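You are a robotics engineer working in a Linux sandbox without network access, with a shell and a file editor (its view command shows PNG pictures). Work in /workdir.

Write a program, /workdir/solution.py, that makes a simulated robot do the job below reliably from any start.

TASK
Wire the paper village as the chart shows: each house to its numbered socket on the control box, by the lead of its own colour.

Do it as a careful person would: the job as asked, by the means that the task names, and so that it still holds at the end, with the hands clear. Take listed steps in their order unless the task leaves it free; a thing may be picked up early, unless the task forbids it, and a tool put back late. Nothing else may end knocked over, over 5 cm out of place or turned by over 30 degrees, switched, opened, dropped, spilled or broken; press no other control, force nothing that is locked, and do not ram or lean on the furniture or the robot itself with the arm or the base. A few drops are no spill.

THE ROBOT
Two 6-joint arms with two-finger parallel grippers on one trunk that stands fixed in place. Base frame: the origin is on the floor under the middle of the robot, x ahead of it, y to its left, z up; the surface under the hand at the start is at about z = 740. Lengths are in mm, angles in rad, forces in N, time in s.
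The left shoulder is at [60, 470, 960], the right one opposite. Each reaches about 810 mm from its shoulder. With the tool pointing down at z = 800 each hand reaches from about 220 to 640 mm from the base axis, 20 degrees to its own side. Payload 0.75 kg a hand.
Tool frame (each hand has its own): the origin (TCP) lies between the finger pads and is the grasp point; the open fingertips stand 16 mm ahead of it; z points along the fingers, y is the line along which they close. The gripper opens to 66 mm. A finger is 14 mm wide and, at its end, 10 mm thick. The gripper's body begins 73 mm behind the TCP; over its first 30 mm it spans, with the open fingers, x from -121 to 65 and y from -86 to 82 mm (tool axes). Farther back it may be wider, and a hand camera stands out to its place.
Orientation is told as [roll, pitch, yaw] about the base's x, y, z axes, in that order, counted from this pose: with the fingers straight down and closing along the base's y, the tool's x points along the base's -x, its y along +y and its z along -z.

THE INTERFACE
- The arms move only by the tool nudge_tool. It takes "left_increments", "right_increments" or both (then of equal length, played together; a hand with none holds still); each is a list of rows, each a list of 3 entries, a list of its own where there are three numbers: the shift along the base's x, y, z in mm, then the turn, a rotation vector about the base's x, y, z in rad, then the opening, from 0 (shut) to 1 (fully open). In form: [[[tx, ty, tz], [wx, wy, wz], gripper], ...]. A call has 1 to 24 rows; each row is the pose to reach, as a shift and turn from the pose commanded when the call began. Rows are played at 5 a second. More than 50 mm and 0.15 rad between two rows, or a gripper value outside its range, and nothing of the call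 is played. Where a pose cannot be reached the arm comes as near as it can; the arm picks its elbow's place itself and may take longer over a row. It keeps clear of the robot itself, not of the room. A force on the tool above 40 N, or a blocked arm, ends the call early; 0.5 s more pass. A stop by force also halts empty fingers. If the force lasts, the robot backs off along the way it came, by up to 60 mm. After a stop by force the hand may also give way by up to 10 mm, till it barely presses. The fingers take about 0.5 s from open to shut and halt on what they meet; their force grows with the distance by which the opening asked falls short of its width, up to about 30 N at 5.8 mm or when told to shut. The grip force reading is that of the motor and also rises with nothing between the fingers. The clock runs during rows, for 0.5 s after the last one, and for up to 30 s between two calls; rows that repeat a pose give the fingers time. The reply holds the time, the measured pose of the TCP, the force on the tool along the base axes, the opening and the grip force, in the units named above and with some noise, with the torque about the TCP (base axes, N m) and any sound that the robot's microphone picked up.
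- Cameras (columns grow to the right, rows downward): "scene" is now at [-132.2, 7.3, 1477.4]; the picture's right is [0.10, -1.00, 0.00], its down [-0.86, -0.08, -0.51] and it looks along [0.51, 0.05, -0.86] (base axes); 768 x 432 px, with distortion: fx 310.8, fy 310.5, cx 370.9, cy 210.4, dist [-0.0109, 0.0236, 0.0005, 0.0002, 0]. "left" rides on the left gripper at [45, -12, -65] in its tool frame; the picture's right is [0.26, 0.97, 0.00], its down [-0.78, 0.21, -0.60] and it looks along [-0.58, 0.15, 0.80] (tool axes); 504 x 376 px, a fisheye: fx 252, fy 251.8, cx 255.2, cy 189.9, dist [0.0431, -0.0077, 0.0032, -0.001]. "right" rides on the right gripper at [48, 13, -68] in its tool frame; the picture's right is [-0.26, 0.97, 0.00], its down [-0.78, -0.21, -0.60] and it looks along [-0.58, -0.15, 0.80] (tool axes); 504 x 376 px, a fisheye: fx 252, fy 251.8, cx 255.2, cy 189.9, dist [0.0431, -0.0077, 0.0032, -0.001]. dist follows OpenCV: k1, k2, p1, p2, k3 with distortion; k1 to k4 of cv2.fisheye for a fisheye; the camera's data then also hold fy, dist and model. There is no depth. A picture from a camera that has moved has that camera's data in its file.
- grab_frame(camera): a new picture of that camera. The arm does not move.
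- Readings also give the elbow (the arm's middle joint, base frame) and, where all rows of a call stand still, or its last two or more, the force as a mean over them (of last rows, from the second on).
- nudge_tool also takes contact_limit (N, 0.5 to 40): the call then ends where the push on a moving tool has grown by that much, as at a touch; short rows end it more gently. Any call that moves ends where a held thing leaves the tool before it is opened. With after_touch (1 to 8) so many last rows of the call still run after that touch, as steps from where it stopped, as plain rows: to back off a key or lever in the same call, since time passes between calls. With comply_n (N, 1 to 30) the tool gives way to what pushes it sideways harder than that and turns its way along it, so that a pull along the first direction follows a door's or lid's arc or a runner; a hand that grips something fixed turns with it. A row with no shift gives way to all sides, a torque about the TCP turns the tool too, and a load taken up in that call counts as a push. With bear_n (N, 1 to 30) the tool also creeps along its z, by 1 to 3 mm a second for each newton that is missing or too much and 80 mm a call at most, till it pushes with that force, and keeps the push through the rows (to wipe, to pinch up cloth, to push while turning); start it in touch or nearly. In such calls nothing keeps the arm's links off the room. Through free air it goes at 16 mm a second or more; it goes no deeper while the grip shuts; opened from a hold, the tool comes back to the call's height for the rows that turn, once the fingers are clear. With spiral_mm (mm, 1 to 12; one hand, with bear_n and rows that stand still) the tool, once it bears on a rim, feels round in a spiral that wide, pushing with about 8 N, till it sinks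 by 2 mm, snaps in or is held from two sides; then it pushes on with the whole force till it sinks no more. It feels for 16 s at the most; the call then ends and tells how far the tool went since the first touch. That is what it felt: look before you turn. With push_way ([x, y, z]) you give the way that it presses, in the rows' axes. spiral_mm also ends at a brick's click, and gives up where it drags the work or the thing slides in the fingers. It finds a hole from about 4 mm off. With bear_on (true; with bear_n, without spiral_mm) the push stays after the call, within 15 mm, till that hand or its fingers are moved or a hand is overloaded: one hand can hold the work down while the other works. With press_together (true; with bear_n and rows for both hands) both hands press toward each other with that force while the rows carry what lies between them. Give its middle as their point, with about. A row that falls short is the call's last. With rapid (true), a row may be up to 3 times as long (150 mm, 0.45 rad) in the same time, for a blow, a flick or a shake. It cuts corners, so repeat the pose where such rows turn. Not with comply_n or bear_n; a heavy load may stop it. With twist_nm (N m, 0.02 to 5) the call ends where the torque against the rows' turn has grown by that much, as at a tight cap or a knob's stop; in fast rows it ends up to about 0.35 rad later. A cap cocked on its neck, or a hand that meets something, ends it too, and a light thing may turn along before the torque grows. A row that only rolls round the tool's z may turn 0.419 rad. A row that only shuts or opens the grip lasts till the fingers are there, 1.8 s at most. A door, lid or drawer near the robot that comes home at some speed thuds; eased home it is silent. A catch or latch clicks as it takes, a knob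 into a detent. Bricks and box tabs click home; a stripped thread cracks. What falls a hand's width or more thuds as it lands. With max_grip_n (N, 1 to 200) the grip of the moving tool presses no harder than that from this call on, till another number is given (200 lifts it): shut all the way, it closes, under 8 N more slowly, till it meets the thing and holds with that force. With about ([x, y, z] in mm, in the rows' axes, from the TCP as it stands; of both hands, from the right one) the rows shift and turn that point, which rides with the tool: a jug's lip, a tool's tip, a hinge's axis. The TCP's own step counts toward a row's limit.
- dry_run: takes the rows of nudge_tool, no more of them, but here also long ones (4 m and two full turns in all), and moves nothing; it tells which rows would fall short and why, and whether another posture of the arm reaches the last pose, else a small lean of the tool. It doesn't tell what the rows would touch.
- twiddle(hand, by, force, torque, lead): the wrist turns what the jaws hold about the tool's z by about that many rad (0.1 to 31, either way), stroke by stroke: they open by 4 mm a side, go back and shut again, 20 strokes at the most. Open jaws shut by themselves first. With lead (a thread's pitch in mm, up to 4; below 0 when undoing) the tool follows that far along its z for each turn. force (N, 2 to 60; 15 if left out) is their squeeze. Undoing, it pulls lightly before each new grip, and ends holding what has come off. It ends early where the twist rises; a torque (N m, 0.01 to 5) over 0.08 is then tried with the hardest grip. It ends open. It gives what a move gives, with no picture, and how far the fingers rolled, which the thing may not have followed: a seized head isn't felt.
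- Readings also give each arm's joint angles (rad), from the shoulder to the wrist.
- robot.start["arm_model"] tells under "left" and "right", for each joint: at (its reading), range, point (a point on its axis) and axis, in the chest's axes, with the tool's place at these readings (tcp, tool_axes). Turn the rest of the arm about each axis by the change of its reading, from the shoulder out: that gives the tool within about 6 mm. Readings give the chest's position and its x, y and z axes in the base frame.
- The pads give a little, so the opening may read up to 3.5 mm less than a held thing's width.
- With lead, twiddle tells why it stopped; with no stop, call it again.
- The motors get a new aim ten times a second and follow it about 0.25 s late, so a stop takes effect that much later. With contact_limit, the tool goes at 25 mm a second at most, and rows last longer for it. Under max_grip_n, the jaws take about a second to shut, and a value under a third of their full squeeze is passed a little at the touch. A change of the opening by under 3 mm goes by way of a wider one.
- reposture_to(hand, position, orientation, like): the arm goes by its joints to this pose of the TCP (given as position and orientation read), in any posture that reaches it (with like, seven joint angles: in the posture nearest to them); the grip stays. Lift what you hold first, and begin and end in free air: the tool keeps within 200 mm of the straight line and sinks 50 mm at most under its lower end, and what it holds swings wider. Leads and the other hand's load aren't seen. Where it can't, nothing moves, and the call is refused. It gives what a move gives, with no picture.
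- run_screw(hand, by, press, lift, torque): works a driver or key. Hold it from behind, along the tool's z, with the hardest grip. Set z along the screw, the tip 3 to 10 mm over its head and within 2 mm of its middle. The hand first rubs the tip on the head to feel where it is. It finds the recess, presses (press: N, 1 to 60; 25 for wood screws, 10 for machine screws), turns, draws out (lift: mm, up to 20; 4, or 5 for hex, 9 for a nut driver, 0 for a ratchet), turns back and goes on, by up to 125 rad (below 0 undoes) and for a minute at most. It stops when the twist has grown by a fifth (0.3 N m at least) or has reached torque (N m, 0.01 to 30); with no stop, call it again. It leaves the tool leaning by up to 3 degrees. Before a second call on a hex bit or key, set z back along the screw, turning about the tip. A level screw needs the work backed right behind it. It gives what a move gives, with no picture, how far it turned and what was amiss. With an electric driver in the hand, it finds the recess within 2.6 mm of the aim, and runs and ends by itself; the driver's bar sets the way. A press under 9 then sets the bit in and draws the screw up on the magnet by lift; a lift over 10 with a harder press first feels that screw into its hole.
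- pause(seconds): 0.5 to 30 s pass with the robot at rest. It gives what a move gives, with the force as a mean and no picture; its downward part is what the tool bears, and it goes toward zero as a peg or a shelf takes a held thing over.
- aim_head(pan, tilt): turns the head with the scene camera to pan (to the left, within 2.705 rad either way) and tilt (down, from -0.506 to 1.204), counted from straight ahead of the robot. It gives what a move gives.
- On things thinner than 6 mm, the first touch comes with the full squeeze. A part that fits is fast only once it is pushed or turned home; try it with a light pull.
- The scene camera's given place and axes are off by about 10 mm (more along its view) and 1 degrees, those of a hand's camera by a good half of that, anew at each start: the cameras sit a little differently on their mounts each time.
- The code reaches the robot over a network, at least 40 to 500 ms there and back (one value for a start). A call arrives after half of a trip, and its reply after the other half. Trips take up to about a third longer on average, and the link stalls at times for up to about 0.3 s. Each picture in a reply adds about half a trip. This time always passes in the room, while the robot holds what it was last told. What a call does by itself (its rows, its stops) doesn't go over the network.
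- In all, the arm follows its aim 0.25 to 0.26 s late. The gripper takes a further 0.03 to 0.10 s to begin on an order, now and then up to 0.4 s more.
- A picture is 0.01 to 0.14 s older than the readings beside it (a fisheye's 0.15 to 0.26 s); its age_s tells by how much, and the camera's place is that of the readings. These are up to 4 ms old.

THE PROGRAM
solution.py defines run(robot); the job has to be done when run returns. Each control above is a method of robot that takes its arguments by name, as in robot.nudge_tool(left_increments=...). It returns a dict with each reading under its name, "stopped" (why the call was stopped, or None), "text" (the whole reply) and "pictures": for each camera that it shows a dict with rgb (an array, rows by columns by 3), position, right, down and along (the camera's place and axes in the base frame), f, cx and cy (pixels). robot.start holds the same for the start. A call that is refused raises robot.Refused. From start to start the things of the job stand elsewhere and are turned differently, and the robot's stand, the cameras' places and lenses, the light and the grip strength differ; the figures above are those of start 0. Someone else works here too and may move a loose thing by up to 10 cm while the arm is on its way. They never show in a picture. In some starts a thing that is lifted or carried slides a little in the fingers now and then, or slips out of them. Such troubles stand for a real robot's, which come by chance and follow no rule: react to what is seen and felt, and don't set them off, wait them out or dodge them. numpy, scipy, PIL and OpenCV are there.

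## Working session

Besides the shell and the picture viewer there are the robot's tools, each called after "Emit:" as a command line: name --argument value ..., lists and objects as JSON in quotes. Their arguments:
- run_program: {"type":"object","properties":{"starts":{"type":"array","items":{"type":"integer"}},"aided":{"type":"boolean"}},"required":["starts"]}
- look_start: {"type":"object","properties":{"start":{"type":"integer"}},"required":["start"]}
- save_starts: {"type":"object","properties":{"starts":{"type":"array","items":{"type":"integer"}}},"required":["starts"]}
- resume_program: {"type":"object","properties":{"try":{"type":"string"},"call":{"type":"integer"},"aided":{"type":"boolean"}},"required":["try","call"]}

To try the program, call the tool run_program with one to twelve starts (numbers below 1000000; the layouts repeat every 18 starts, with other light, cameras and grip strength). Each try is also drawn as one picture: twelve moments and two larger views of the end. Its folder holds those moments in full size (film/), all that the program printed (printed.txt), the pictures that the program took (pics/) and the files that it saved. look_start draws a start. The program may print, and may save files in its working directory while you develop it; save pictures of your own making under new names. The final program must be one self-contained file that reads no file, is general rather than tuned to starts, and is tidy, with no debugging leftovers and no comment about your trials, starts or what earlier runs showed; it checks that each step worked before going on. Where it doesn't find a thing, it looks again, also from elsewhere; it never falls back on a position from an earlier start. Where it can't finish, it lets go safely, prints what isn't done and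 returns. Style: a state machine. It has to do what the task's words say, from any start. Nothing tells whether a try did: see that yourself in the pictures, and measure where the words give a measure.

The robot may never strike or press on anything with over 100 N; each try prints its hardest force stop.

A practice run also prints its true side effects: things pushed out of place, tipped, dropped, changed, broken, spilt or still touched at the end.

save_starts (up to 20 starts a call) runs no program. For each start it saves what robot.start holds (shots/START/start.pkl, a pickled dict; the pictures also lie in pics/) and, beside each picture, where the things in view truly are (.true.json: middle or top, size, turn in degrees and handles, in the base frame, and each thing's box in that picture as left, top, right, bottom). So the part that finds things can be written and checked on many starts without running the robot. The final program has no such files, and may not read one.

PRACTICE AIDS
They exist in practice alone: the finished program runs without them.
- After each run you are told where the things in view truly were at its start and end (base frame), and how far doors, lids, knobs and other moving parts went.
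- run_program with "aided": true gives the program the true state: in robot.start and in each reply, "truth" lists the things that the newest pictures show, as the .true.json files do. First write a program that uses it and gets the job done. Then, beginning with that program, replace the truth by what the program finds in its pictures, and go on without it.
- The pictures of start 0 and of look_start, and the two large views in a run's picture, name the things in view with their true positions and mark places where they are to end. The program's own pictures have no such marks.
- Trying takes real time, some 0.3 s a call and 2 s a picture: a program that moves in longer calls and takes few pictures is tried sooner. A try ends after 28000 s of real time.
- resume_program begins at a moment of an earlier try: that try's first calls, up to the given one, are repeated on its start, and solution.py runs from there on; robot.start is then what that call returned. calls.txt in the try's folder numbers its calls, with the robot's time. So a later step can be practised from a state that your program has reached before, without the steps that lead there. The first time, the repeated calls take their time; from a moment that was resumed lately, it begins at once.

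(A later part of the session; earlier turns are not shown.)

```bash
cd /workdir/dev; cat parts/p1*.py parts/p2*.py parts/p3*.py parts/p4*.py
```

```text
"""Wire the paper village: each house to the socket that the chart shows, by the lead of its own colour.

The hand cameras find the row of holes, and the arms' errors are fitted to it. The chart and the houses' colours tell
which lead goes where. Then plug after plug is found on the table, picked up, measured in the fingers, pushed home
and looked at in its seat. Lengths are in mm, angles in rad and forces in N.
"""
import re
from collections import Counter
from functools import cached_property
from itertools import combinations, product

import cv2
import numpy as np
from scipy import ndimage
from scipy.optimize import least_squares, linear_sum_assignment
from scipy.sparse.csgraph import dijkstra
from scipy.spatial.distance import cdist
from scipy.spatial.transform import Rotation

SIDES = ("left", "right")
AHEAD, LEFT, UP = np.eye(3)
FINGERS_DOWN = np.diag([-1.0, 1.0, -1.0])
JOINTS = [0, 1, 3, 4, 5, 6]
GRASP = np.array([0.0, 0.0, 11.0])


# ---------------------------------------------------------------- geometry

def unit(v):
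    return v / np.linalg.norm(v, axis=-1, keepdims=True)


def turn(vector):
    return Rotation.from_rotvec(vector).as_matrix()


def turn_about(axis, angles):
    angles, cross = np.asarray(angles)[..., None, None], np.cross(np.eye(3), axis)
    return np.eye(3) + np.sin(angles) * cross + (1 - np.cos(angles)) * (cross @ cross)


def apply(matrix, vector):
    return (matrix @ vector[..., None])[..., 0]


def transposed(matrix):
    return np.swapaxes(matrix, -1, -2)


def wrap(angle):
    return (angle + np.pi) % (2 * np.pi) - np.pi


def angle_about(axis, a, b):
    return np.arctan2(np.cross(a, b) @ axis, (a * b).sum(-1) - (a @ axis) * (b @ axis))


def heading(yaw):
    return np.stack([np.cos(yaw), np.sin(yaw), np.zeros_like(yaw)], -1)


def frame_of(pose):
    """TCP and tool axes of a pose.

    A pose is [x, y, z, yaw, lean, roll]: the point between the fingertips that a plug's axis runs through, the
    heading of that axis, the lean of the fingers toward the pin, and their roll about the axis.
    """
    pose = np.asarray(pose, float)
    axes = turn_about(UP, pose[..., 3]) @ turn_about(AHEAD, pose[..., 5]) @ turn_about(LEFT, -pose[..., 4])
    axes = axes @ FINGERS_DOWN
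    return pose[..., :3] - axes @ GRASP, axes


def pose_of(tcp, axes):
    yaw, roll, pitch = Rotation.from_matrix(axes @ FINGERS_DOWN).as_euler("ZXY")
    return np.r_[tcp + axes @ GRASP, yaw, -pitch, roll]


def shifted(pose, shift):
    return pose + np.r_[shift, 0.0, 0.0, 0.0]


class Chain:
    """Kinematics of one arm, for one posture or for many at once."""

    def __init__(self, model, chest):
        self.at = np.array(model["at"])[JOINTS]
        self.range = np.array(model["range"])[JOINTS]
        self.points = np.array(model["point"])[JOINTS] + chest
        self.axes = unit(np.array(model["axis"])[JOINTS])
        self.tcp = np.array(model["tcp"]) + chest
        self.tool = Rotation.from_matrix(np.array(model["tool_axes"]).T).as_matrix()

    def forward(self, joints):
        rotation, shift = np.eye(3), np.zeros(3)
        for j, (point, axis) in enumerate(zip(self.points, self.axes)):
            step = turn_about(axis, joints[..., j] - self.at[j])
            shift = shift + apply(rotation, point - step @ point)
            rotation = rotation @ step
        return rotation @ self.tcp + shift, rotation @ self.tool

    def inverse(self, tcp, tool):
        """Joint angles with the elbow up and the wrist unflipped, and the reach left over in mm."""
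        axis = self.axes
        shoulder, elbow, wrist = self.points[[1, 2, 4]]
        upper, fore = elbow - shoulder, wrist - elbow
        whole = tool @ self.tool.T
        goal = tcp + whole @ (wrist - self.tcp) - shoulder
        span, a, b = np.linalg.norm(goal, axis=-1), np.linalg.norm(upper), np.linalg.norm(fore)
        bend = angle_about(axis[2], upper, fore)
        d0 = angle_about(axis[0], upper + fore, goal)
        d2 = np.sign(bend) * np.arccos(np.clip((span**2 - a * a - b * b) / (2 * a * b), -1, 1)) - bend
        d1 = angle_about(axis[1], upper + turn_about(axis[2], d2) @ fore, apply(turn_about(axis[0], -d0), goal))
        rest = transposed(turn_about(axis[0], d0) @ turn_about(axis[1], d1) @ turn_about(axis[2], d2)) @ whole
        kink = angle_about(axis[4], axis[3], axis[5])
        d4 = np.sign(kink) * np.arccos(np.clip(rest @ axis[5] @ axis[3], -1, 1)) - kink
        d3 = angle_about(axis[3], turn_about(axis[4], d4) @ axis[5], rest @ axis[5])
        rest = transposed(turn_about(axis[3], d3) @ turn_about(axis[4], d4)) @ rest
        d5 = angle_about(axis[5], axis[4], rest @ axis[4])
        return wrap(self.at + np.stack([d0, d1, d2, d3, d4, d5], -1)), a + b - span


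class Lens:
    """A fisheye camera's mapping between rays and pixels."""

    def __init__(self, picture):
        self.focal = np.array([picture["f"], picture["fy"]])
        self.centre = np.array([picture["cx"], picture["cy"]])
        self.series = np.r_[picture["dist"][3::-1], 1.0]

    def pixels(self, rays):
        radius = np.hypot(rays[..., 0], rays[..., 1]) + 1e-9
        angle = np.arctan2(radius, rays[..., 2])
        scale = angle * np.polyval(self.series, np.minimum(angle, 1.3) ** 2) / radius
        return rays[..., :2] * scale[..., None] * self.focal + self.centre

    def rays(self, pixels):
        plane = (np.asarray(pixels, float) - self.centre) / self.focal
        angle = radius = np.linalg.norm(plane, axis=-1, keepdims=True) + 1e-9
        for _ in range(6):
            angle = radius / np.polyval(self.series, angle**2)
        return np.concatenate([plane / radius * np.sin(angle), np.cos(angle)], -1)


# ---------------------------------------------------------------- the arms

JOINT_PLAY = np.array([4.8, 12.5, 7.0, 2.0, 2.5, 4.5]) / 1000
JOINT_STIFFNESS = np.array([65.0, 300.0, 230.0, 55.0, 110.0, 15.0]) * 1000
SAG = 9.0
FULL_OPENING = 66.0


def picture_frame(picture):
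    axes = np.array([picture["right"], picture["down"], picture["along"]], float).T
    return np.array(picture["position"], float), Rotation.from_matrix(axes).as_matrix()


def route(poses, step):
    """Poses along straight lines through the given ones, a row apart."""
    path = []
    for a, b in zip(poses, poses[1:]):
        count = int(np.ceil(max(np.linalg.norm((b - a)[:3]) / step, np.abs(b - a)[3:].sum() / 0.11, 1)))
        path.extend(np.linspace(a, b, count + 1)[1:])


class Arm:
    """One arm: its readings, and the corrections that lead from them to the true hand and camera."""

    def __init__(self, side, start):
        self.side = side
        self.sign = 1.0 if side == "left" else -1.0
        self.chain = Chain(start["arm_model"][side], np.array(start["chest position"]))
        self.lens = Lens(start["pictures"][side])
        self.errors = np.zeros(12)
        self.fingers = None
        self.sightings = []
        self.white = np.ones(3)
        self.lag = np.zeros(6)
        self.windup = np.zeros(6)
        self.opening = FULL_OPENING
        self.read(start)
        tcp, tool = self.chain.forward(self.joints)
        place, axes = picture_frame(start["pictures"][side])
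        self.mount_place, self.mount_axes = (place - tcp) @ tool, tool.T @ axes
        self.aim = self.pose()
        self.bearing = np.zeros(3)

    def forget_corrections(self):
        self.errors = np.zeros(12)
        self.white = np.ones(3)
        self.aim = self.pose()

    def read(self, reply):
        tool = Rotation.from_euler("xyz", reply[self.side + "_orientation"]).as_matrix() @ FINGERS_DOWN
        self.joints = self.chain.inverse(np.array(reply[self.side + "_position"]), tool)[0]
        self.width = reply[self.side + "_gripper_width"]
        self.load = reply[self.side + "_wrist_force"][2]
        twist, kink = reply[self.side + "_joint angles"][4:6]
        self.turned_over = abs(twist) > 2.2 or kink < 0

    def joints_of_picture(self, picture):
        place, axes = picture_frame(picture)
        tool = axes @ self.mount_axes.T
        return self.chain.inverse(place - tool @ self.mount_place, tool)[0]

    def mount(self, errors):
        """The camera's place and axes in the tool frame. Errors are six joint offsets, a shift and a turn."""
        return self.mount_place + errors[6:9], turn(errors[9:12]) @ self.mount_axes

    def camera(self, joints, errors):
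        tcp, tool = self.chain.forward(joints + errors[:6])
        place, axes = self.mount(errors)
        return tcp + tool @ place, tool @ axes

    def unwound(self, pose):
        """The pose with the heading that lies within the travel of the last joint."""
        joints = self.solve(pose)[0]
        near = self.sign * (joints[5] - joints[0])
        return np.r_[pose[:3], near + wrap(pose[3] - near), pose[4:]]

    def frame(self):
        return self.chain.forward(self.joints + self.errors[:6])

    def pose(self):
        return self.unwound(pose_of(*self.frame()))

    def solve(self, poses):
        """Joint readings for true poses, and the reach left over."""
        joints, spare = self.chain.inverse(*frame_of(poses))
        return joints - self.errors[:6], spare

    def reaches(self, poses):
        """Whether the poses lie within the joints' travel, with the wrist bent to its usual side of straight."""
        joints, spare = self.solve(poses)
        within = (joints > self.chain.range[:, 0] + 0.06) & (joints < self.chain.range[:, 1] - 0.06)
        twist, kink = joints[..., 3], joints[..., 4]
        return within.all(-1) & (kink > 0.25) & (kink * np.cos(twist) > 0.07) & (spare > 12)

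    def is_astray(self):
        miss = self.pose() - self.aim
        return self.turned_over or np.linalg.norm(miss[:3]) > 40 or np.abs(wrap(miss[3:])).max() > 0.25

    def origin(self):
        """The pose from which the next motion counts.

        It is the true one, less the part of the miss that is mere tremor, and the aim along the way that it bears.
        """
        pose = self.pose()
        miss = (self.aim - pose)[:3]
        tremor = np.clip(0.35 * miss, -1.5, 1.5)
        return shifted(pose, tremor + (miss - tremor) @ self.bearing * self.bearing)

    def note_stop(self):
        """A stop makes the measured pose the commanded one, from which the arm would sag."""
        self.lag = self.solve(shifted(self.pose(), -SAG * UP))[0] - self.joints
        self.windup = np.zeros(6)
        self.aim = self.pose()

    def within_a_row(self, start, goal):
        """The joint angles as near to the goal as one row may lead from the start."""
        tcp, tool = self.chain.forward(np.array([start, goal]))
        turned = Rotation.from_matrix(tool[1] @ tool[0].T).magnitude()
        return start + (goal - start) / max(1, np.linalg.norm(tcp[1] - tcp[0]) / 48, turned / 0.145)

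    def rows(self, path, bearing, forces):
        """Rows along the path. Each joint is led by its play, and by its give under the force along the bearing."""
        before = self.solve(self.origin())[0]
        commands = [before + self.lag + self.windup]
        for joints, force in zip(self.solve(path)[0], np.broadcast_to(forces, len(path))):
            levers = (self.chain.forward(joints + 1e-4 * np.eye(6))[0] - self.chain.forward(joints)[0]) / 1e-4
            self.windup = levers @ bearing * force / JOINT_STIFFNESS
            self.lag = np.clip(self.lag + 6 * (joints - before), -JOINT_PLAY, JOINT_PLAY)
            commands.append(self.within_a_row(commands[-1], joints + self.lag + self.windup))
            before = joints
        self.aim, self.bearing = path[-1], bearing
        tcp, tool = self.chain.forward(np.array(commands))
        turns = Rotation.from_matrix(tool[1:] @ tool[0].T).as_rotvec()
        return [[(p - tcp[0]).tolist(), w.tolist(), self.opening / FULL_OPENING] for p, w in zip(tcp[1:], turns)]


# ---------------------------------------------------------------- the village, as built
# Its frame has its origin on the table under the middle socket, x into the front and y to the left.

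HOLE_Y = np.array([270.0, 160.0, 72.0, 36.0, 0.0, -36.0, -72.0, -160.0, -270.0, -380.0])
MIDDLE_Y = HOLE_Y[[0, -1]].mean()
HOLE_Z = 34.0
HOLES = np.column_stack([np.zeros(10), HOLE_Y, np.full(10, HOLE_Z)])
HOUSES = [0, 1, 7, 8, 9]
SOCKETS = [2, 3, 4, 5, 6]
TABLE_Z = 740.0
TABLE_DEPTH = 272.0


def from_village(village, points):
    return village[:3] + points @ turn(village[3] * UP).T


def to_village(village, points):
    return (points - village[:3]) @ turn(village[3] * UP)


# ---------------------------------------------------------------- pictures

class View:
    """A picture of a hand camera, placed by the arm's present corrections."""

    def __init__(self, arm, picture):
        self.arm = arm
        self.rgb = np.asarray(picture["rgb"], np.float32)
        self.joints = arm.joints_of_picture(picture)
        self.holes = {}
        self.update()

    @cached_property
    def spots(self):
        return dark_spots(self.rgb)

    @cached_property
    def tints(self):
        unclipped = np.clip((250 - self.rgb.max(2, keepdims=True)) / 30, 0, 1)
        return tints_of(self.rgb / self.arm.white**unclipped)

    def update(self):
        self.place, self.axes = self.arm.camera(self.joints, self.arm.errors)

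    def note_holes(self):
        self.arm.sightings += [(self.joints, hole, pixel) for hole, pixel in self.holes.items()]

    def pixels(self, points):
        return self.arm.lens.pixels((points - self.place) @ self.axes)

    def shows(self, point):
        middle = np.array(self.rgb.shape[1::-1]) / 2
        offset = self.pixels(point) - middle
        return abs(offset[1]) < middle[1] - 10 and np.linalg.norm(offset) < middle[0] - 20

    def rays(self, pixels):
        return self.arm.lens.rays(pixels) @ self.axes.T

    def on_plane(self, pixels, point, normal):
        rays = self.rays(pixels)
        return self.place + rays * ((point - self.place) @ normal / (rays @ normal))[..., None]


def disc(radius):
    return cv2.getStructuringElement(cv2.MORPH_ELLIPSE, (2 * radius + 1, 2 * radius + 1))


def dark_spots(rgb):
    """Column, row and long diameter of the round dark spots on a light, grey ground."""
    grey = rgb.mean(2)
    ground = cv2.morphologyEx(grey, cv2.MORPH_CLOSE, disc(12))
    darkness = 1 - grey / (ground + 1)
    labels, _ = ndimage.label((darkness > 0.4) & (ground > 70))
    spots = []
    for number, box in enumerate(ndimage.find_objects(labels), 1):
        top, left = box[0].start - 3, box[1].start - 3
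        if min(top, left) < 0 or max(box[0].stop - top, box[1].stop - left) > 30:
            continue
        box = np.s_[top:box[0].stop + 3, left:box[1].stop + 3]
        inside = (labels[box] == number).astype(np.uint8)
        rows, columns = np.nonzero(inside)
        if len(rows) < 4:
            continue
        small, large = np.sqrt(np.linalg.eigvalsh(np.cov(columns, rows, bias=True)) + 1 / 12)
        rim = cv2.dilate(inside, disc(2)) > cv2.dilate(inside, disc(1))
        around = np.median(rgb[box][rim], axis=0)
        if (large < 2.6 * small and len(rows) > 0.88 * 4 * np.pi * small * large
                and around.min() > 0.6 * around.max() and np.percentile(darkness[box][rim], 85) < 0.36):
            weight = np.clip(darkness[box] - 0.2, 0, 0.35) * cv2.dilate(inside, disc(1))
            row, column = ndimage.center_of_mass(weight)
            spots.append((left + column, top + row, 4 * large))
    return np.array(spots).reshape(-1, 3)


def match_row_of_holes(view):
    """Find the row of holes by its spacing alone. Returns {hole: pixel}, empty unless the match is sure."""
    rays = view.rays(view.spots[:, :2])
    spots = view.spots[rays[:, 2] < -0.15]
    rays = rays[rays[:, 2] < -0.15]
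    points = view.on_plane(spots[:, :2], (TABLE_Z + HOLE_Z) * UP, UP)
    lines = set()
    for i, j in combinations(range(len(spots)), 2):
        along = points[j] - points[i]
        members = np.flatnonzero(np.abs(rays @ unit(np.cross(rays[i], rays[j]))) < 0.006)
        if abs(along[0]) < 0.7 * abs(along[1]) and 6 <= len(members) <= 14:
            lines.add(tuple(members[np.argsort(-points[members, 1])]))
    triples = np.array(list(combinations(range(10), 3)))
    best, best_score = {}, 5.0
    for line in map(np.array, lines):
        seen = (points[line] - points[line].mean(0)) @ unit(points[line[0]] - points[line[-1]])
        for three in map(list, combinations(range(len(line)), 3)):
            model = HOLE_Y[triples]
            system = np.stack([model, np.ones_like(model), -model * seen[three]], -1)
            a, b, c = np.linalg.solve(system, np.broadcast_to(seen[three], model.shape)[..., None]).transpose(1, 0, 2)
            scale = (a - b * c) / (1 + c * HOLE_Y) ** 2
            gaps = np.abs(((a * HOLE_Y + b) / (1 + c * HOLE_Y))[..., None] - seen)
            fits = np.clip(1 - (gaps.min(2) / 5) ** 2, 0, 1) * (scale > 0.6) * (scale < 1.7)
            scores = fits.sum(1) - 500 * np.abs(c[:, 0])
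            k = scores.argmax()
            if scores[k] > best_score:
                best_score = scores[k]
                best = {hole: spots[line[gaps[k, hole].argmin()], :2] for hole in np.flatnonzero(fits[k])}
    return best


# ---------------------------------------------------------------- calibration

ERROR_SPREAD = np.array([0.022, 0.008, 0.01, 0.045, 0.025, 0.04, 6.0, 4.0, 8.0, 0.007, 0.007, 0.007])
FINGER_EDGES = np.array([[[-19.5, 38.6, -31.0], [-3.0, 34.0, 14.0]],
                         [[0.3, 33.7, 17.0], [5.3, 33.7, 17.0]],
                         [[8.1, 37.6, 14.0], [15.0, 51.3, -19.0]]])


def sample(image, pixels):
    return ndimage.map_coordinates(image, [pixels[..., 1], pixels[..., 0]], order=1, mode="nearest")


def grid(*axes):
    return np.stack(np.meshgrid(*axes, indexing="ij"), -1).reshape(-1, len(axes))


def find_fingers(arm, views):
    """The outline of the open fingers: its points in the tool frame, their pixels and the outline's normals."""
    grey = np.max([view.rgb.mean(2) for view in views if view.arm is arm], axis=0)
    edges = np.concatenate([FINGER_EDGES, FINGER_EDGES[:, ::-1] * [1, -1, 1]])
    points = np.linspace(edges[:, 0], edges[:, 1], 8, axis=1)

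    def pixels(shift):
        return arm.lens.pixels((points - arm.mount_place - shift) @ arm.mount_axes)

    normals = unit(np.gradient(pixels(0), axis=1))[..., ::-1] * [1, -1]
    shifts = grid(*[np.arange(-28.0, 29.0, 2.0)] * 3)
    tried = pixels(shifts[:, None, None])
    coarse = np.log(ndimage.gaussian_filter(grey, 2) + 10)
    contrast = np.minimum(sample(coarse, tried + 4 * normals) - sample(coarse, tried - 4 * normals), 1.0)
    near = tried[contrast.mean((1, 2)).argmax()] + np.linspace(-6, 6, 61)[:, None, None, None] * normals
    fine = ndimage.gaussian_filter(grey, 0.7)
    inner, outer = sample(fine, near - normals), sample(fine, near + normals)
    best = ((outer - inner) / (outer + inner + 100) / (inner + 20)).argmax(0)
    found = np.take_along_axis(near, best[None, ..., None], 0)[0]
    return points.reshape(-1, 3), found.reshape(-1, 2), normals.reshape(-1, 2)


def match_holes(view, village, gate):
    """Pair the dark spots with the holes that are expected within gate pixels of them."""
    holes = from_village(village, HOLES)
    expected = view.pixels(holes)
    size = 7 * view.arm.lens.focal[0] / np.linalg.norm(holes - view.place, axis=1)
    offsets = view.spots[:, :2] - expected[:, None]
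    alike = (np.abs(np.log(view.spots[:, 2] / size[:, None])) < 0.4) & (np.linalg.norm(offsets, axis=2) < gate)
    best, best_score = {}, 0.0
    for shift in offsets[alike]:
        gaps = np.where(alike, np.linalg.norm(offsets - shift, axis=2), np.inf)
        fits = np.clip(1 - gaps.min(1) / (4 + 0.4 * gate), 0, 1)
        score = fits.sum() - np.linalg.norm(shift) / gate
        if score > best_score:
            best_score = score
            best = {hole: view.spots[gaps[hole].argmin(), :2] for hole in np.flatnonzero(fits)}
    return best


def adjust(arms, village):
    """Fit the village's place and the arms' errors to the holes and the fingers seen. Returns the village.

    The errors change with the posture, so each arm's newest picture counts the most.
    """
    sightings = [[np.array(column) for column in zip(*arm.sightings)] for arm in arms]

    def misfit(values):
        parts = []
        for arm, errors, seen in zip(arms, values[3:].reshape(-1, 12), sightings):
            points, pixels, normals = arm.fingers
            place, axes = arm.mount(errors)
            parts.append(((arm.lens.pixels((points - place) @ axes) - pixels) * normals).sum(1) / 0.6)
            parts.append(errors / ERROR_SPREAD)
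            if seen:
                joints, holes, pixels = seen
                place, axes = arm.camera(joints, errors)
                rays = apply(transposed(axes), from_village(np.insert(values[:3], 2, TABLE_Z), HOLES[holes]) - place)
                spread = np.where((joints == joints[-1]).all(1, keepdims=True), 0.15, 0.4)
                parts.append(((arm.lens.pixels(rays) - pixels) / spread).ravel())
        return np.concatenate(parts)

    values = np.concatenate([village[[0, 1, 3]]] + [arm.errors for arm in arms])
    scale = np.concatenate([[5, 5, 0.02]] + [ERROR_SPREAD] * len(arms))
    values = least_squares(misfit, values, loss="soft_l1", f_scale=2.0, x_scale=scale, ftol=1e-4).x
    for arm, errors in zip(arms, values[3:].reshape(-1, 12)):
        arm.errors = errors
    return np.insert(values[:3], 2, TABLE_Z)


def strain(arms):
    """How unlikely the arms' corrections are."""
    return sum(((arm.errors / ERROR_SPREAD) ** 2).sum() for arm in arms)


def refit(arms, views, village):
    for arm in arms:
        arm.sightings = []
    for view in views:
        view.note_holes()
    village = adjust(arms, village)
    for view in views:
        view.update()
    return village


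def calibrate(arms, views, village):
    """Fit everything to these pictures, taking in one by one those that agree with the rest. Returns the village."""
    for arm in arms:
        arm.fingers = find_fingers(arm, views)
    village = refit(arms, views, village)
    waiting = [view for view in views if not view.holes]
    while waiting:
        view = max(waiting, key=lambda view: len(match_holes(view, village, 40)))
        holes = match_holes(view, village, 40)
        if len(holes) < 2:
            break
        waiting.remove(view)
        view.holes = holes
        errors, limit = [arm.errors for arm in arms], strain(arms) + 25
        tried = refit(arms, views, village)
        misses = view.pixels(from_village(tried, HOLES[list(holes)])) - list(holes.values())
        if strain(arms) < limit and np.median(np.linalg.norm(misses, axis=1)) < 2:
            village, view.holes = tried, match_holes(view, tried, 4)
        else:
            view.holes = {}
            for arm, before in zip(arms, errors):
                arm.errors = before
            village = refit(arms, views, village)
    for view in views:
        view.holes = match_holes(view, village, 4)
    return refit(arms, views, village)
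```

```bash
cd /workdir/dev; cat parts/p5*.py parts/p6*.py
```

```text
# ---------------------------------------------------------------- colours and plugs

# hue and its tolerance in degrees, the chroma that counts in full, and the range of saturation
COLOURS = {"red": (3, 16, 100, 0.3, 1.2), "yellow": (49, 20, 110, 0.3, 1.2), "green": (130, 35, 55, 0.1, 1.2),
           "blue": (217, 25, 90, 0.2, 1.2), "pink": (-27, 24, 45, 0.0, 0.55)}
PLUG_RADIUS = 6.0
PLUG_HALF = 12.0
PIN = 10.0
BEHIND_CENTRE = 3.0
LEAD_LENGTH = 490.0
LYING_Z = TABLE_Z + 6.5
NEAR_FINGER = np.array([[[8.4, 6.7, 16.2], [20.0, 12.2, -40.0], [20.0, 25.0, -40.0], [8.4, 12.0, 16.2]],
                        [[25.3, 12.6, -44.6], [12.0, 12.6, -50.0], [12.0, 25.0, -50.0], [25.3, 25.0, -44.6]]])


def tints_of(rgb):
    """For each lead's colour, how fully each pixel has it."""
    hue, saturation, value = cv2.split(cv2.cvtColor(np.float32(rgb), cv2.COLOR_RGB2HSV))
    tints = {}
    for name, (middle, tolerance, full, low, high) in COLOURS.items():
        weight = np.exp(-(((hue - middle + 180) % 360 - 180) / tolerance) ** 4)
        weight *= np.clip(np.minimum(saturation - low, high - saturation) / 0.12, 0, 1)
        tints[name] = np.tanh(1.3 * weight * saturation * value / full)
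    return tints


def glare_of(rgb):
    """The tints of the light colours where strong light washes them out. They hold on the dark table alone."""
    red, green, blue = cv2.split(rgb)
    return {"pink": np.clip(np.min([red - 225, green - 165, blue - green + 18], axis=0) / 15, 0, 1),
            "yellow": np.clip(np.min([red - 205, green - 190, green - blue - 25], axis=0) / 20, 0, 1)}


def white_of(views, village):
    """The colour that the white plinths have in these pictures."""
    around = grid([0], [-9, 9], [-6, 0, 6])
    seen = [[np.median(sample(channel, view.pixels(from_village(village, HOLES[hole] + around))))
             for channel in cv2.split(view.rgb)] for view in views for hole in view.holes]
    white = np.median(unit(np.array(seen)), axis=0)
    return white / white.mean()


def climb(score, start, step):
    """The values near the start that give the highest score, and that score."""
    values, step = np.array(start, float), np.array(step, float)
    moves = grid(*[[0, -1, 1]] * len(values))
    for _ in range(5):
        for _ in range(8):
            scores = score(values + moves * step)
            values = values + moves[scores.argmax()] * step
            if scores.argmax() == 0:
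                break
        step = step / 2
    return values, scores.max()


def plug_likeness(view, tint, centres, axes, hidden=None):
    """How well the picture shows a plug of this tint at each centre, with its pin along the axis: 1 at best.

    Where a mask of hidden pixels covers the outline, it counts as fairly well seen.
    """
    centres, axes = centres[:, None], axes[:, None]
    sight = unit(view.place - centres)
    facing = (sight * axes).sum(-1, keepdims=True)
    across = unit(np.cross(axes, sight))
    toward, ahead = np.cross(across, axes), np.cross(sight, across)
    points, normals = [], []
    for side in (-across, across):
        along = np.linspace(-9, 9, 5)[:, None]
        points.append(along * axes + PLUG_RADIUS * side)
        normals.append(np.repeat(side, len(along), axis=1))
    for end, angles in ((1, [30, 50, 70, 90, 110, 130, 150]), (-1, [25, 42, 138, 155])):
        cos, sin = np.cos(np.radians(angles))[:, None], np.sin(np.radians(angles))[:, None]
        points.append(end * PLUG_HALF * axes + PLUG_RADIUS * (cos * across - end * np.sign(facing) * sin * toward))
        normals.append(unit(np.abs(facing) * cos * across + end * sin * ahead))
    points, normals = centres + np.concatenate(points, 1), np.concatenate(normals, 1)

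    def at(places, image=tint):
        return sample(image, view.pixels(places))

    edges = np.mean([at(points - width * normals) - at(points + width * normals) for width in (0.6, 1.5, 3.5)], axis=0)
    if hidden is not None:
        edges += at(points, hidden) * (0.55 - edges)
    tail = at(centres - np.array([[16], [20], [24]]) * axes)
    return 0.85 * edges.mean(1) + 0.15 * tail.mean(1)


class Plug:
    """A loose plug, taken to lie on the table until a second sighting tells its height."""

    def __init__(self, view, colour, tint, near):
        def score(values):
            centres = np.column_stack([values[:, :2], np.full(len(values), LYING_Z)])
            return plug_likeness(view, tint, centres, heading(values[:, 2]))

        guesses = grid(near[0] + np.arange(-8, 9, 4), near[1] + np.arange(-8, 9, 4), np.arange(16) * np.pi / 8)
        values, self.likeness = climb(score, guesses[score(guesses).argmax()], [2, 2, 0.2])
        self.colour = colour
        self.centre = np.r_[values[:2], LYING_Z]
        ahead, behind = sample(tint, view.pixels(self.centre + np.outer([20, -20], heading(values[2]))))
        self.yaw = wrap(values[2] + np.pi * (ahead > behind + 0.5))
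        self.distance = np.linalg.norm(view.place - self.centre)
        self.sight = unit(view.place - self.centre)

    def off_sight(self, points):
        """The distance of these points from the line along which the plug was seen."""
        return np.linalg.norm(np.cross(points - self.centre, self.sight), axis=-1)

    def meet(self, other):
        """Raise the plug to where the lines of both sightings meet, if they do. Returns whether they do."""
        heights = np.arange(36.0)
        points = self.centre + np.outer(heights + LYING_Z - self.centre[2], self.sight / self.sight[2])
        misses = other.off_sight(points)
        best = (misses + 0.15 * heights).argmin()
        if misses[best] < 5 and heights[best] > 4:
            self.centre = points[best]
        return misses[best] < 5


def along_sight(eye, points, z):
    """Where the lines from the eye through these points have the height z."""
    return eye + (points - eye) * ((z - eye[2]) / (points[..., 2] - eye[2]))[..., None]


def plain_stretches(points):
    """Of the points of a lead's outline on the table, the middles and headings of the plain stretches of cable."""
    found = []
    for point in points[::6]:
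        near = points[np.linalg.norm(points - point, axis=1) < 13, :2]
        if len(near) > 11:
            spread, ways = np.linalg.eigh(np.cov(near.T))
            if spread[0] < 6 and spread[1] > 35:
                found.append([*near.mean(0), LYING_Z, np.arctan2(ways[1, 1], ways[0, 1])])
    found = np.reshape(found, (-1, 4))
    return found[:, :3], found[:, 3]


def lengths_along(points, ends):
    """The length of cable from each end to each of its points. Gaps between the points count for more."""
    nodes = np.vstack([ends, points])
    steps = cdist(nodes, nodes) + 0.01
    return dijkstra(steps * np.clip(steps / 25, 1, 3.5), indices=range(len(ends)))[:, len(ends):]


class Table:
    """The strip of table before the village as some pictures show it: the leads on it and their loose plugs."""

    CELL = 1.5
    CORNER = np.array([-TABLE_DEPTH - 18, -620.0, LYING_Z - TABLE_Z])
    SHAPE = (191, 672)
    HEIGHTS = np.arange(-4.0, 70.0, 2.0)

    def __init__(self, village, seated, colours):
        self.village, self.colours = village, colours
        self.seats = from_village(village, np.vstack([HOLES[sorted(seated)] - [back, 0, 0] for back in (12, 26)]))
        cells = self.CORNER + self.CELL * grid(*map(np.arange, self.SHAPE), [0]).reshape(*self.SHAPE, 3)
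        self.places = from_village(village, cells)
        self.dark = (cells[..., 0] > 16 - TABLE_DEPTH) & (cells[..., 1] > -590) & (cells[..., 1] < 355)
        self.leads = {colour: {} for colour in COLOURS}
        self.sightings = []

    def cells_of(self, points):
        return (to_village(self.village, points) - self.CORNER)[..., :2] / self.CELL

    def add(self, view):
        pixels = view.pixels(self.places).astype(np.float32)
        glare = glare_of(view.rgb)
        for colour in COLOURS:
            tint = np.maximum(view.tints[colour], glare.get(colour, 0))
            tinted = [cv2.remap(image, pixels, None, cv2.INTER_LINEAR) > 0.45 for image in (tint, view.tints[colour])]
            lead = self.leads[colour][view] = np.where(self.dark, *tinted)
            thickness = cv2.distanceTransform(lead.astype(np.uint8), cv2.DIST_L2, 0) * self.CELL
            thickness[ndimage.maximum_filter(thickness, 17) > 2 * PLUG_RADIUS] = 0
            for _ in range(5 if colour in self.colours else 0):
                cell = np.unravel_index(thickness.argmax(), self.SHAPE)
                if thickness[cell] < 4.4:
                    break
                thickness[np.linalg.norm(self.places - self.places[cell], axis=-1) < 16] = 0
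                plug = Plug(view, colour, tint, self.places[cell])
                if (plug.likeness > 0.45 and (self.cells_of(plug.centre) < self.SHAPE).all()
                        and view.shows(plug.centre) and (plug.off_sight(self.seats) > 11).all()):
                    self.sightings.append(plug)

    def plugs(self, colour):
        """The loose plugs of this colour, each by its best sighting, the surest first."""
        plugs = []
        for plug in sorted(self.sightings, key=lambda plug: plug.distance / 2000 - plug.likeness):
            if plug.colour == colour and not any(np.linalg.norm(other.centre - plug.centre) < 20 or other.meet(plug)
                                                 for other in plugs):
                plugs.append(plug)
        return plugs

    def distance_to(self, lead, points):
        distances = np.minimum(cv2.distanceTransform((~lead).astype(np.uint8), cv2.DIST_L2, 3), 100)
        return sample(distances, self.cells_of(points)[..., ::-1]) * self.CELL

    def room_at(self, colour, points):
        """The distance from these points to the nearest lead of another colour."""
        others = [lead for name in COLOURS if name != colour for lead in self.leads[name].values()]
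        return self.distance_to(np.any(others, axis=0), points)

    def cable(self, colour, views=None):
        """Points along this lead's cable, its heading at each, and the doubt left in each.

        A point is taken to lie on the table unless the other pictures clearly agree on a greater height.
        The red lead's blurred edge looks pink and is left out.
        """
        leads, found = self.leads[colour], []
        for view in views or leads:
            fringe = ndimage.binary_dilation(self.leads["red"][view], iterations=2) & (colour == "pink")
            flat, yaws = plain_stretches(self.places[leads[view] & ~fringe])
            points = along_sight(view.place, flat[:, None], LYING_Z + self.HEIGHTS)
            misses = [self.distance_to(lead, along_sight(other.place, points, LYING_Z))
                      for other, lead in leads.items() if other is not view]
            agreement = np.clip(1 - np.array(misses) / 6, 0, 1).sum(0)
            best = np.arange(len(points)), (agreement - np.abs(self.HEIGHTS) / 100 - (self.HEIGHTS > 8)).argmax(1)
            found.append(np.column_stack([points[best], yaws, np.maximum(1.5 - agreement[best], 0)]))
        found = np.vstack(found)
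        found[found[:, 2] <= LYING_Z + 8, 2] = LYING_Z
        found = found[found[:, 4].argsort()]
        found = found[np.unique(found[:, :3] // 6, axis=0, return_index=True)[1]]
        return found[:, :3], found[:, 3], found[:, 4]

    def far_end(self, colour, known):
        """Where to suspect an unseen plug: under where its cable runs off the table, else far from the known ends."""
        points = self.cable(colour)[0]
        if not len(points):
            return []
        depths = -to_village(self.village, points)[:, 0]
        if depths.max() > TABLE_DEPTH - 12:
            return [points[depths.argmax()] - 55 * UP]
        return [points[lengths_along(points, known if len(known) else points[:1]).min(0).argmax()]]


def hidden_by_finger(view):
    """The mask of the pixels that the finger on the camera's side covers while it holds a plug."""
    place, axes = view.arm.mount(view.arm.errors)
    mask = np.zeros(view.rgb.shape[:2], np.float32)
    for corners, margin in zip(NEAR_FINGER * [1, -view.arm.sign, 1], (1, 6)):
        outline = np.linspace(corners, np.roll(corners, -1, axis=0), 6, axis=1).reshape(-1, 3)
        outline = np.int32(view.arm.lens.pixels((outline - place) @ axes).round())
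        cv2.fillPoly(mask, [outline], 1)
        cv2.polylines(mask, [outline], True, 1, 2 * margin)
    return ndimage.gaussian_filter(mask, 1.5)


class Hold:
    """How a plug lies in the fingers: its centre in the tool frame and the fingers' lean toward its pin.

    It is tangled if another lead has come up with it.
    """

    def __init__(self, lean):
        self.lean = lean
        self.offsets, self.likeness, self.tangled = np.array([BEHIND_CENTRE, 0.0, 0.0, 0.0]), 0.0, False
        self.centre = self.place(self.offsets)[0]

    def place(self, offsets):
        """The plug's centre and axis if it lies so far along, aside and up, and is tilted by so much."""
        along, aside, up, tilt = offsets.T[..., None]
        axes = np.cos(self.lean + tilt) * [-1, 0, 0] + np.sin(self.lean + tilt) * UP
        return GRASP + along * axes + aside * LEFT + up * np.cross(axes, LEFT), axes

    def measure(self, view, colour):
        tcp, tool = view.arm.chain.forward(view.joints + view.arm.errors[:6])
        hidden = hidden_by_finger(view)

        def score(offsets):
            centres, axes = self.place(offsets)
            likeness = plug_likeness(view, view.tints[colour], tcp + centres @ tool.T, axes @ tool.T, hidden)
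            oddness = (((offsets[:, :3] - [3, 0, -2]) / [10, 1, 2.5]) ** 2).sum(1)
            return likeness - 0.005 * oddness - 0.01 * np.log1p((offsets[:, 3] / 0.05) ** 2)

        guesses = grid(np.arange(-14, 17, 2), [0], [-6, -3, 0, 3, 6], np.radians(np.arange(-32, 33, 8)))
        self.offsets, self.likeness = climb(score, guesses[score(guesses).argmax()], [1, 0.5, 1, 0.06])
        self.centre = self.place(self.offsets)[0]
        self.lean += self.offsets[3]
        around = self.place(grid(np.arange(-20, 13, 2), np.arange(-9, 10, 1.5), [0], [0]))[0]
        around = view.pixels(tcp + around @ tool.T)
        self.tangled = any((sample(tint, around) > 0.45).mean() > (0.14 if {name, colour} == {"red", "pink"} else 0.075)
                           for name, tint in view.tints.items() if name != colour)

    def is_sound(self):
        along, _, up, _ = self.offsets
        return self.likeness > 0.35 and -4.5 < along < 11 and up > -6


def slip_at(view, village, hole):
    """By how many mm the village's foot under this hole shows farther ahead than it is expected; 0 where hidden."""
    slips = np.arange(-6.0, 6.1, 0.25)
    foot = from_village(village, grid(slips, HOLE_Y[hole] + np.arange(-40, 41, 4), [0]))
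    light = np.log(sample(view.rgb.min(2), view.pixels(foot)) + 20).reshape(len(slips), -1)
    rises = np.median(light[6:] - light[:-6], axis=1)
    return slips[3 + rises.argmax()] if rises.max() > 0.15 else 0.0


def gap_of(views, village, hole, colour):
    """By how many mm a plug of this colour stands out from its seat in the hole; None if none shows there."""
    gaps = np.arange(-4.0, PIN, 0.25)
    votes = np.zeros(len(gaps))
    for view in views:
        if view.shows(from_village(village, HOLES[hole] - [PLUG_HALF, 0, 0])):
            tried = HOLES[hole] + grid(slip_at(view, village, hole) - PLUG_HALF - gaps, [-1, 0, 1], [0])
            likeness = plug_likeness(view, view.tints[colour], from_village(village, tried),
                                     heading(np.full(len(tried), village[3])))
            votes += np.maximum(likeness.reshape(len(gaps), -1).max(1) - 0.38, 0)
    return gaps[votes.argmax()] if votes.any() else None


# ---------------------------------------------------------------- what goes where

def house_colours(views, village):
    """The colour of each house from left to right, or None where one doesn't show clearly."""
    front = np.vstack([grid([0], np.linspace(-35, 35, 8), [16]), grid([15], np.linspace(-30, 30, 8), [30])])
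    scores = np.zeros((len(HOUSES), len(COLOURS)))
    for view in views:
        for row, hole in enumerate(HOUSES):
            if hole in view.holes:
                pixels = view.pixels(from_village(village, HOLES[hole] + front))
                scores[row] += [sample(tint, pixels).mean() for tint in view.tints.values()]
    rows, columns = linear_sum_assignment(scores, maximize=True)
    if scores[rows, columns].min() < 0.25 or (scores.argmax(1) != columns).any():
        return None
    return [list(COLOURS)[column] for column in columns]


def chart_colours(view, village):
    """The colours of the chart's lines where they end on its dark strip, over 1 to 5, or None where hidden."""
    grey = view.rgb.max(2)
    ring = np.linspace(0, 2 * np.pi, 16, endpoint=False)
    ring = np.column_stack([np.cos(ring), np.sin(ring)])
    behind = from_village(village, np.array([250.0, 0.0, 0.0]))
    dots = []
    for colour, tint in view.tints.items():
        radius = cv2.distanceTransform((tint > 0.45).astype(np.uint8), cv2.DIST_L2, 0)
        labels, count = ndimage.label((radius == cv2.dilate(radius, disc(5))) & (radius > 2.1) & (radius < 8))
        found = []
        for row, column in ndimage.center_of_mass(radius, labels, range(1, count + 1)):
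            pixel = np.array([column, row])
            around = pixel + (sample(radius, pixel[None]) + 3) * ring
            place = view.on_plane(pixel, behind, heading(village[3]))
            plain = sample(tint, around) < 0.3
            dark = plain & (sample(grey, around) < 0.6 * np.percentile(sample(grey, pixel + 14 * ring), 90))
            if place[2] > TABLE_Z + 50 and plain.mean() > 0.7 and dark.mean() > 0.3:
                found.append((-dark.mean(), place[1], place[2], colour))
        dots.append([dot[1:] for dot in sorted(found)[:4]])
    for row in product(*dots):
        row = sorted(row, reverse=True)
        steps = np.diff([dot[:2] for dot in row], axis=0)
        across, down = np.abs(steps.mean(0))
        if 25 < across < 80 and down < 0.3 * across and np.abs(steps - steps.mean(0)).max() < 0.2 * across:
            return [dot[2] for dot in row]
    return None
```

```bash
cd /workdir/dev; cat parts/p7*.py
```

```text
# ---------------------------------------------------------------- room to move

STAND_BLOCKS = [[[-300, -900, 0], [172, 900, 835]], [[-300, -900, 0], [900, -625, 2000]],
                [[0, 400, 0], [130, 540, 1010]], [[0, -540, 0], [130, -400, 1010]]]
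VILLAGE_BLOCKS = ([[[-3, -450, 0], [130, 340, 12]], [[0, -425, 0], [110, 315, 52]], [[0, -102, 0], [110, 102, 66]],
                   [[36, -176, 0], [66, -144, 170]], [[-300, 490, 0], [300, 900, 70]]]
                  + [[[8, y - 46, 0], [100, y + 46, 147]] for y in HOLE_Y[HOUSES]]
                  + [[[45, y - 20, 0], [85, y + 20, 170]] for y in HOLE_Y[HOUSES]])
HAND_BODY = np.vstack([grid([-22, 30], np.linspace(-84, 84, 9), [-73, -103]),
                       grid([50, 67], [-28, 28], [-70, -88]),
                       grid([-40, 0, 40], [-40, 40], [-150, -200]),
                       grid([-55, -120], [-21, 21], [-110]), grid([-97], [-21, 21], [-98])])
BODY_MARGIN = 5.0


def hand_points(opening):
    """Points on the hand's surface in the tool frame, and the margin that each is given."""
    fingers = [[sx * (7 + 0.3 * back), sy * (opening / 2 + 9 + 0.3 * back), 16 - back]
               for back in (0, 10, 20, 32, 50) for sx in (-1, 1) for sy in (-1, 1)]
    return np.vstack([fingers, HAND_BODY]), np.r_[np.zeros(len(fingers)), np.full(len(HAND_BODY), BODY_MARGIN)]


def distance_to(blocks, points):
    x, y, z = np.moveaxis(points, -1, 0)
    return np.min([np.maximum(np.maximum(np.maximum(x0 - x, x - x1), np.maximum(y0 - y, y - y1)),
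                              np.maximum(z0 - z, z - z1)) for (x0, y0, z0), (x1, y1, z1) in blocks], axis=0)


class Room:
    """What the hands have to keep clear of: the village with its seated plugs, the table and the robot's stand."""

    def __init__(self, village, seated):
        self.village = village
        self.blocks = VILLAGE_BLOCKS + [[HOLES[hole] - [44, 9, 9], HOLES[hole] + [0, 9, 9]] for hole in seated]

    def clearance(self, poses, opening):
        tcp, tool = frame_of(poses)
        points, margins = hand_points(opening)
        points = tcp[..., None, :] + points @ transposed(tool)
        distance = np.minimum(distance_to(self.blocks, to_village(self.village, points)),
                              distance_to(STAND_BLOCKS, points))
        over_table = np.where(margins > 0, points[..., 2] - TABLE_Z - 10, np.inf)
        return (np.minimum(distance, over_table) - margins).min(-1)

    def allows(self, arm, poses, opening, margin=0.0):
        return arm.reaches(poses) & (self.clearance(poses, opening) > margin)

    def way(self, arm, goal):
        """The corners of the best way from the hand's pose to the goal, over the leads; None if there is none."""
        start, goal = arm.pose(), arm.unwound(goal)
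        opening = max(arm.opening, arm.width)
        middle = self.village[0] - TABLE_DEPTH / 2
        allowed = min(0, self.clearance(start, opening), max(self.clearance(goal, opening), -BODY_MARGIN)) - 2
        close_by = np.linalg.norm((goal - start)[:2]) < 40 and abs(goal[3] - start[3]) < 0.45
        heights = (0, 860, 950) if close_by else (860, 900, 950)
        best, least = None, np.inf
        for height, pull_start, pull_goal in product(heights, (0, 0.3, 0.7), (0, 0.3, 0.7)):
            corners = [np.r_[end[0] + pull * (middle - end[0]), end[1], max(end[2], height), end[3:]]
                       for end, pull in ((start, pull_start), (goal, pull_goal))]
            poses = route([start, *corners, goal], 15)
            clearance = self.clearance(poses, opening)
            cost = len(poses) + 0.3 * np.maximum(25 - clearance, 0).sum() + 20 * (~arm.reaches(poses)).sum()
            if clearance.min() > allowed and cost < least:
                best, least = [*corners, goal], cost
        return best


# ---------------------------------------------------------------- poses for picking and plugging

PICK_OPENING = 24.0
HOVER = 45.0
LIFT = 80.0
DRAW_DEPTHS = np.array([90.0, 130.0, 170.0, 210.0])
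PLUG_STANCES = np.radians(grid(np.arange(5, 36, 5), np.arange(-20, 21, 5)))
CABLE_STANCES = np.radians([[5, 0], [20, 0], [5, -10], [5, 10]])
ROLLS = np.radians([0, -5, 5, -10, 10, -15, 15, -20, 20, -25, 25, -30, 30])
DETOUR_COST = 20.0


def pick_pose(centre, yaw, stance, above):
    """The pose with the fingers astride a lying plug, so many mm above where their tips meet the table.

    A stance is the lean and the roll of the hand.
    """
    yaw, lean, roll = np.broadcast_arrays(yaw, stance[..., 0], stance[..., 1])
    depth = (5 * np.cos(lean) + 7 * np.sin(lean)) * np.cos(roll) + 13 * np.abs(np.sin(roll))
    rise = depth - (LYING_Z - TABLE_Z) + above
    upward = UP - np.tan(roll)[..., None] * heading(yaw + np.pi / 2)
    point = centre - BEHIND_CENTRE * heading(yaw) + rise[..., None] * upward
    return np.concatenate([point, np.stack([yaw, lean, roll], -1)], -1)


def can_pick(room, arm, centre, yaw, stance, margin=0.0):
    return np.all([room.allows(arm, pick_pose(centre, yaw, stance, above), PICK_OPENING, margin)
                   for above in (0, HOVER / 2, HOVER)], axis=0)


def plug_pose(village, hole, held_at, lean, roll, offset):
    """The pose that brings the held plug in line with the hole, this far from its seat in the village's axes."""
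    pose = np.r_[from_village(village, HOLES[hole] - [PLUG_HALF, 0, 0] + offset), village[3], lean, roll]
    return shifted(pose, frame_of(pose)[1] @ (GRASP - held_at))


def roll_for(room, arm, hole, held_at, lean):
    """The least roll with which the arm can seat the plug, or None."""
    poses = np.array([[plug_pose(room.village, hole, held_at, lean, roll, [-gap, 0, 0]) for gap in (2, 30)]
                      for roll in ROLLS])
    possible = room.allows(arm, poses, 14).all(1)
    return ROLLS[possible.argmax()] if possible.any() else None


def usual_roll(room, arm, hole, lean):
    return roll_for(room, arm, hole, Hold(lean).centre, lean)


def room_for_fingers(table, colour, centres, yaws):
    """The least distance from where the fingers and the plug would be to a lead of another colour."""
    along, across = grid([-10, -3, 4], [-13, -6, 0, 6, 13]).T[..., None]
    yaws = np.asarray(yaws)[..., None]
    points = centres[..., None, :] + along * heading(yaws) + across * heading(yaws + np.pi / 2)
    return table.room_at(colour, points).min(-1)


def crowding(table, colour, points, yaws):
    """The cost of gripping a cable here, where another lead could be caught: the more so before a seated plug."""
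    to_seat = cdist(points, table.seats).min(1, initial=np.inf)
    return 2 * np.maximum(9 - room_for_fingers(table, colour, points, yaws), 0) + np.maximum(75 - to_seat, 0)


class Pick:
    """The best way for one arm to pick up a plug for a hole: straight to it, or only to a better place."""

    def __init__(self, room, arm, plug, hole, margin=0.0):
        self.arm, self.plug, self.hole, self.colour = arm, plug, hole, plug.colour
        leans, rolls = np.degrees(PLUG_STANCES.T)
        costs = ((leans - 25) / 10) ** 2 + (rolls / 8) ** 2
        costs[~can_pick(room, arm, plug.centre, plug.yaw, PLUG_STANCES, margin)] = np.inf
        detours = np.full(len(costs), DETOUR_COST)
        for lean in np.unique(leans[np.isfinite(costs)]):
            roll, steeper = (usual_roll(room, arm, hole, np.radians(lean + more)) for more in (0, 4))
            if roll is not None and steeper is not None:
                detours[leans == lean] = (np.degrees(roll) / 12) ** 2
        best = (costs + detours).argmin()
        self.stance, self.cost = PLUG_STANCES[best], costs[best] + detours[best]

    def pose(self, above):
        return pick_pose(self.plug.centre, self.plug.yaw, self.stance, above)


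class Nudge:
    """The best way for one arm to grip a plug that sits in its hole, so as to push it home."""

    def __init__(self, room, arm, colour, hole, gap):
        self.arm, self.colour, self.hole, self.gap = arm, colour, hole, gap
        self.cost, self.lean = np.inf, None
        for lean in np.radians([25, 30, 20, 35, 15, 40]):
            roll = usual_roll(room, arm, hole, lean)
            if roll is not None and abs(roll) < self.cost:
                self.cost, self.lean = abs(roll), lean


def draws(village, points, plugs, anchors):
    """Places to take each point of a cable to, and their costs.

    The plugs, trailing behind, should come well into the open, and a seated end must be left slack.
    """
    lengths = lengths_along(points, np.vstack([plugs, anchors]))[..., None]
    targets = points[:, None] * LEFT + grid(village[0] - DRAW_DEPTHS, np.arange(-180, 181, 60), [LYING_Z])
    costs = np.linalg.norm(targets - points[:, None], axis=2) / 100
    for plug, length in zip(plugs, lengths):
        drawn = np.maximum(np.linalg.norm(targets + LIFT * UP - plug, axis=2) - length, 0)
        ends = to_village(village, plug + drawn[..., None] * unit(targets - plug))
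        astray = ((ends[..., 0] + TABLE_DEPTH / 2) / 35) ** 2 + np.maximum(abs(ends[..., 1] - MIDDLE_Y) - 330, 0) / 20
        costs += (astray + np.maximum(60 - drawn, 0) / 6 + ((length - 110) / 80) ** 2) / len(plugs)
    for anchor, length in zip(anchors, lengths[len(plugs):]):
        slack = np.minimum(length, LEAD_LENGTH - lengths[0]) - 20
        for places in (points[:, None], targets):
            costs += np.maximum(np.linalg.norm(places + LIFT * UP - anchor, axis=2) - slack, 0) / 2
    return targets, costs


class Tug:
    """The best way for one arm to draw plugs that can't be picked up into the open by their cable."""

    def __init__(self, room, arm, table, colour, cable, plugs, anchors, shunned):
        self.arm, self.colour, self.cost = arm, colour, np.inf
        points, yaws, doubts = cable
        targets, costs = draws(room.village, points, plugs, anchors)
        yaws = np.array([yaws, yaws + np.pi])
        grips = crowding(table, colour, points, yaws) + (points[:, 2] - LYING_Z) / 25 + 5 * doubts
        grips += 8 * (cdist(points, shunned) < 25).sum(1)
        totals = []
        for extra, stance in enumerate(CABLE_STANCES):
            twist = np.abs(arm.solve(pick_pose(points, yaws, stance, 0))[0][..., 5] - arm.joints[5])
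            possible = can_pick(room, arm, points, yaws, stance, 3.0)
            totals.append(costs + np.where(possible, grips + 2 * extra + 0.3 * twist, np.inf)[..., None])
        totals = np.array(totals)
        best_first = np.argsort(totals, axis=None)[:min(np.isfinite(totals).sum(), 500)]
        for stance, way, point, target in zip(*np.unravel_index(best_first, totals.shape)):
            self.stance, self.yaw = CABLE_STANCES[stance], yaws[way, point]
            self.point, self.target = points[point], targets[point, target]
            if room.allows(arm, route(self.path(), 25), PICK_OPENING).all():
                self.cost = totals[stance, way, point, target]
                break

    def pose(self, above):
        return pick_pose(self.point, self.yaw, self.stance, above)

    def path(self):
        top = self.pose(max(LIFT + LYING_Z - self.point[2], 30))
        return [top, *(pick_pose(self.target, self.yaw, self.stance, above) for above in (LIFT, 28))]
```

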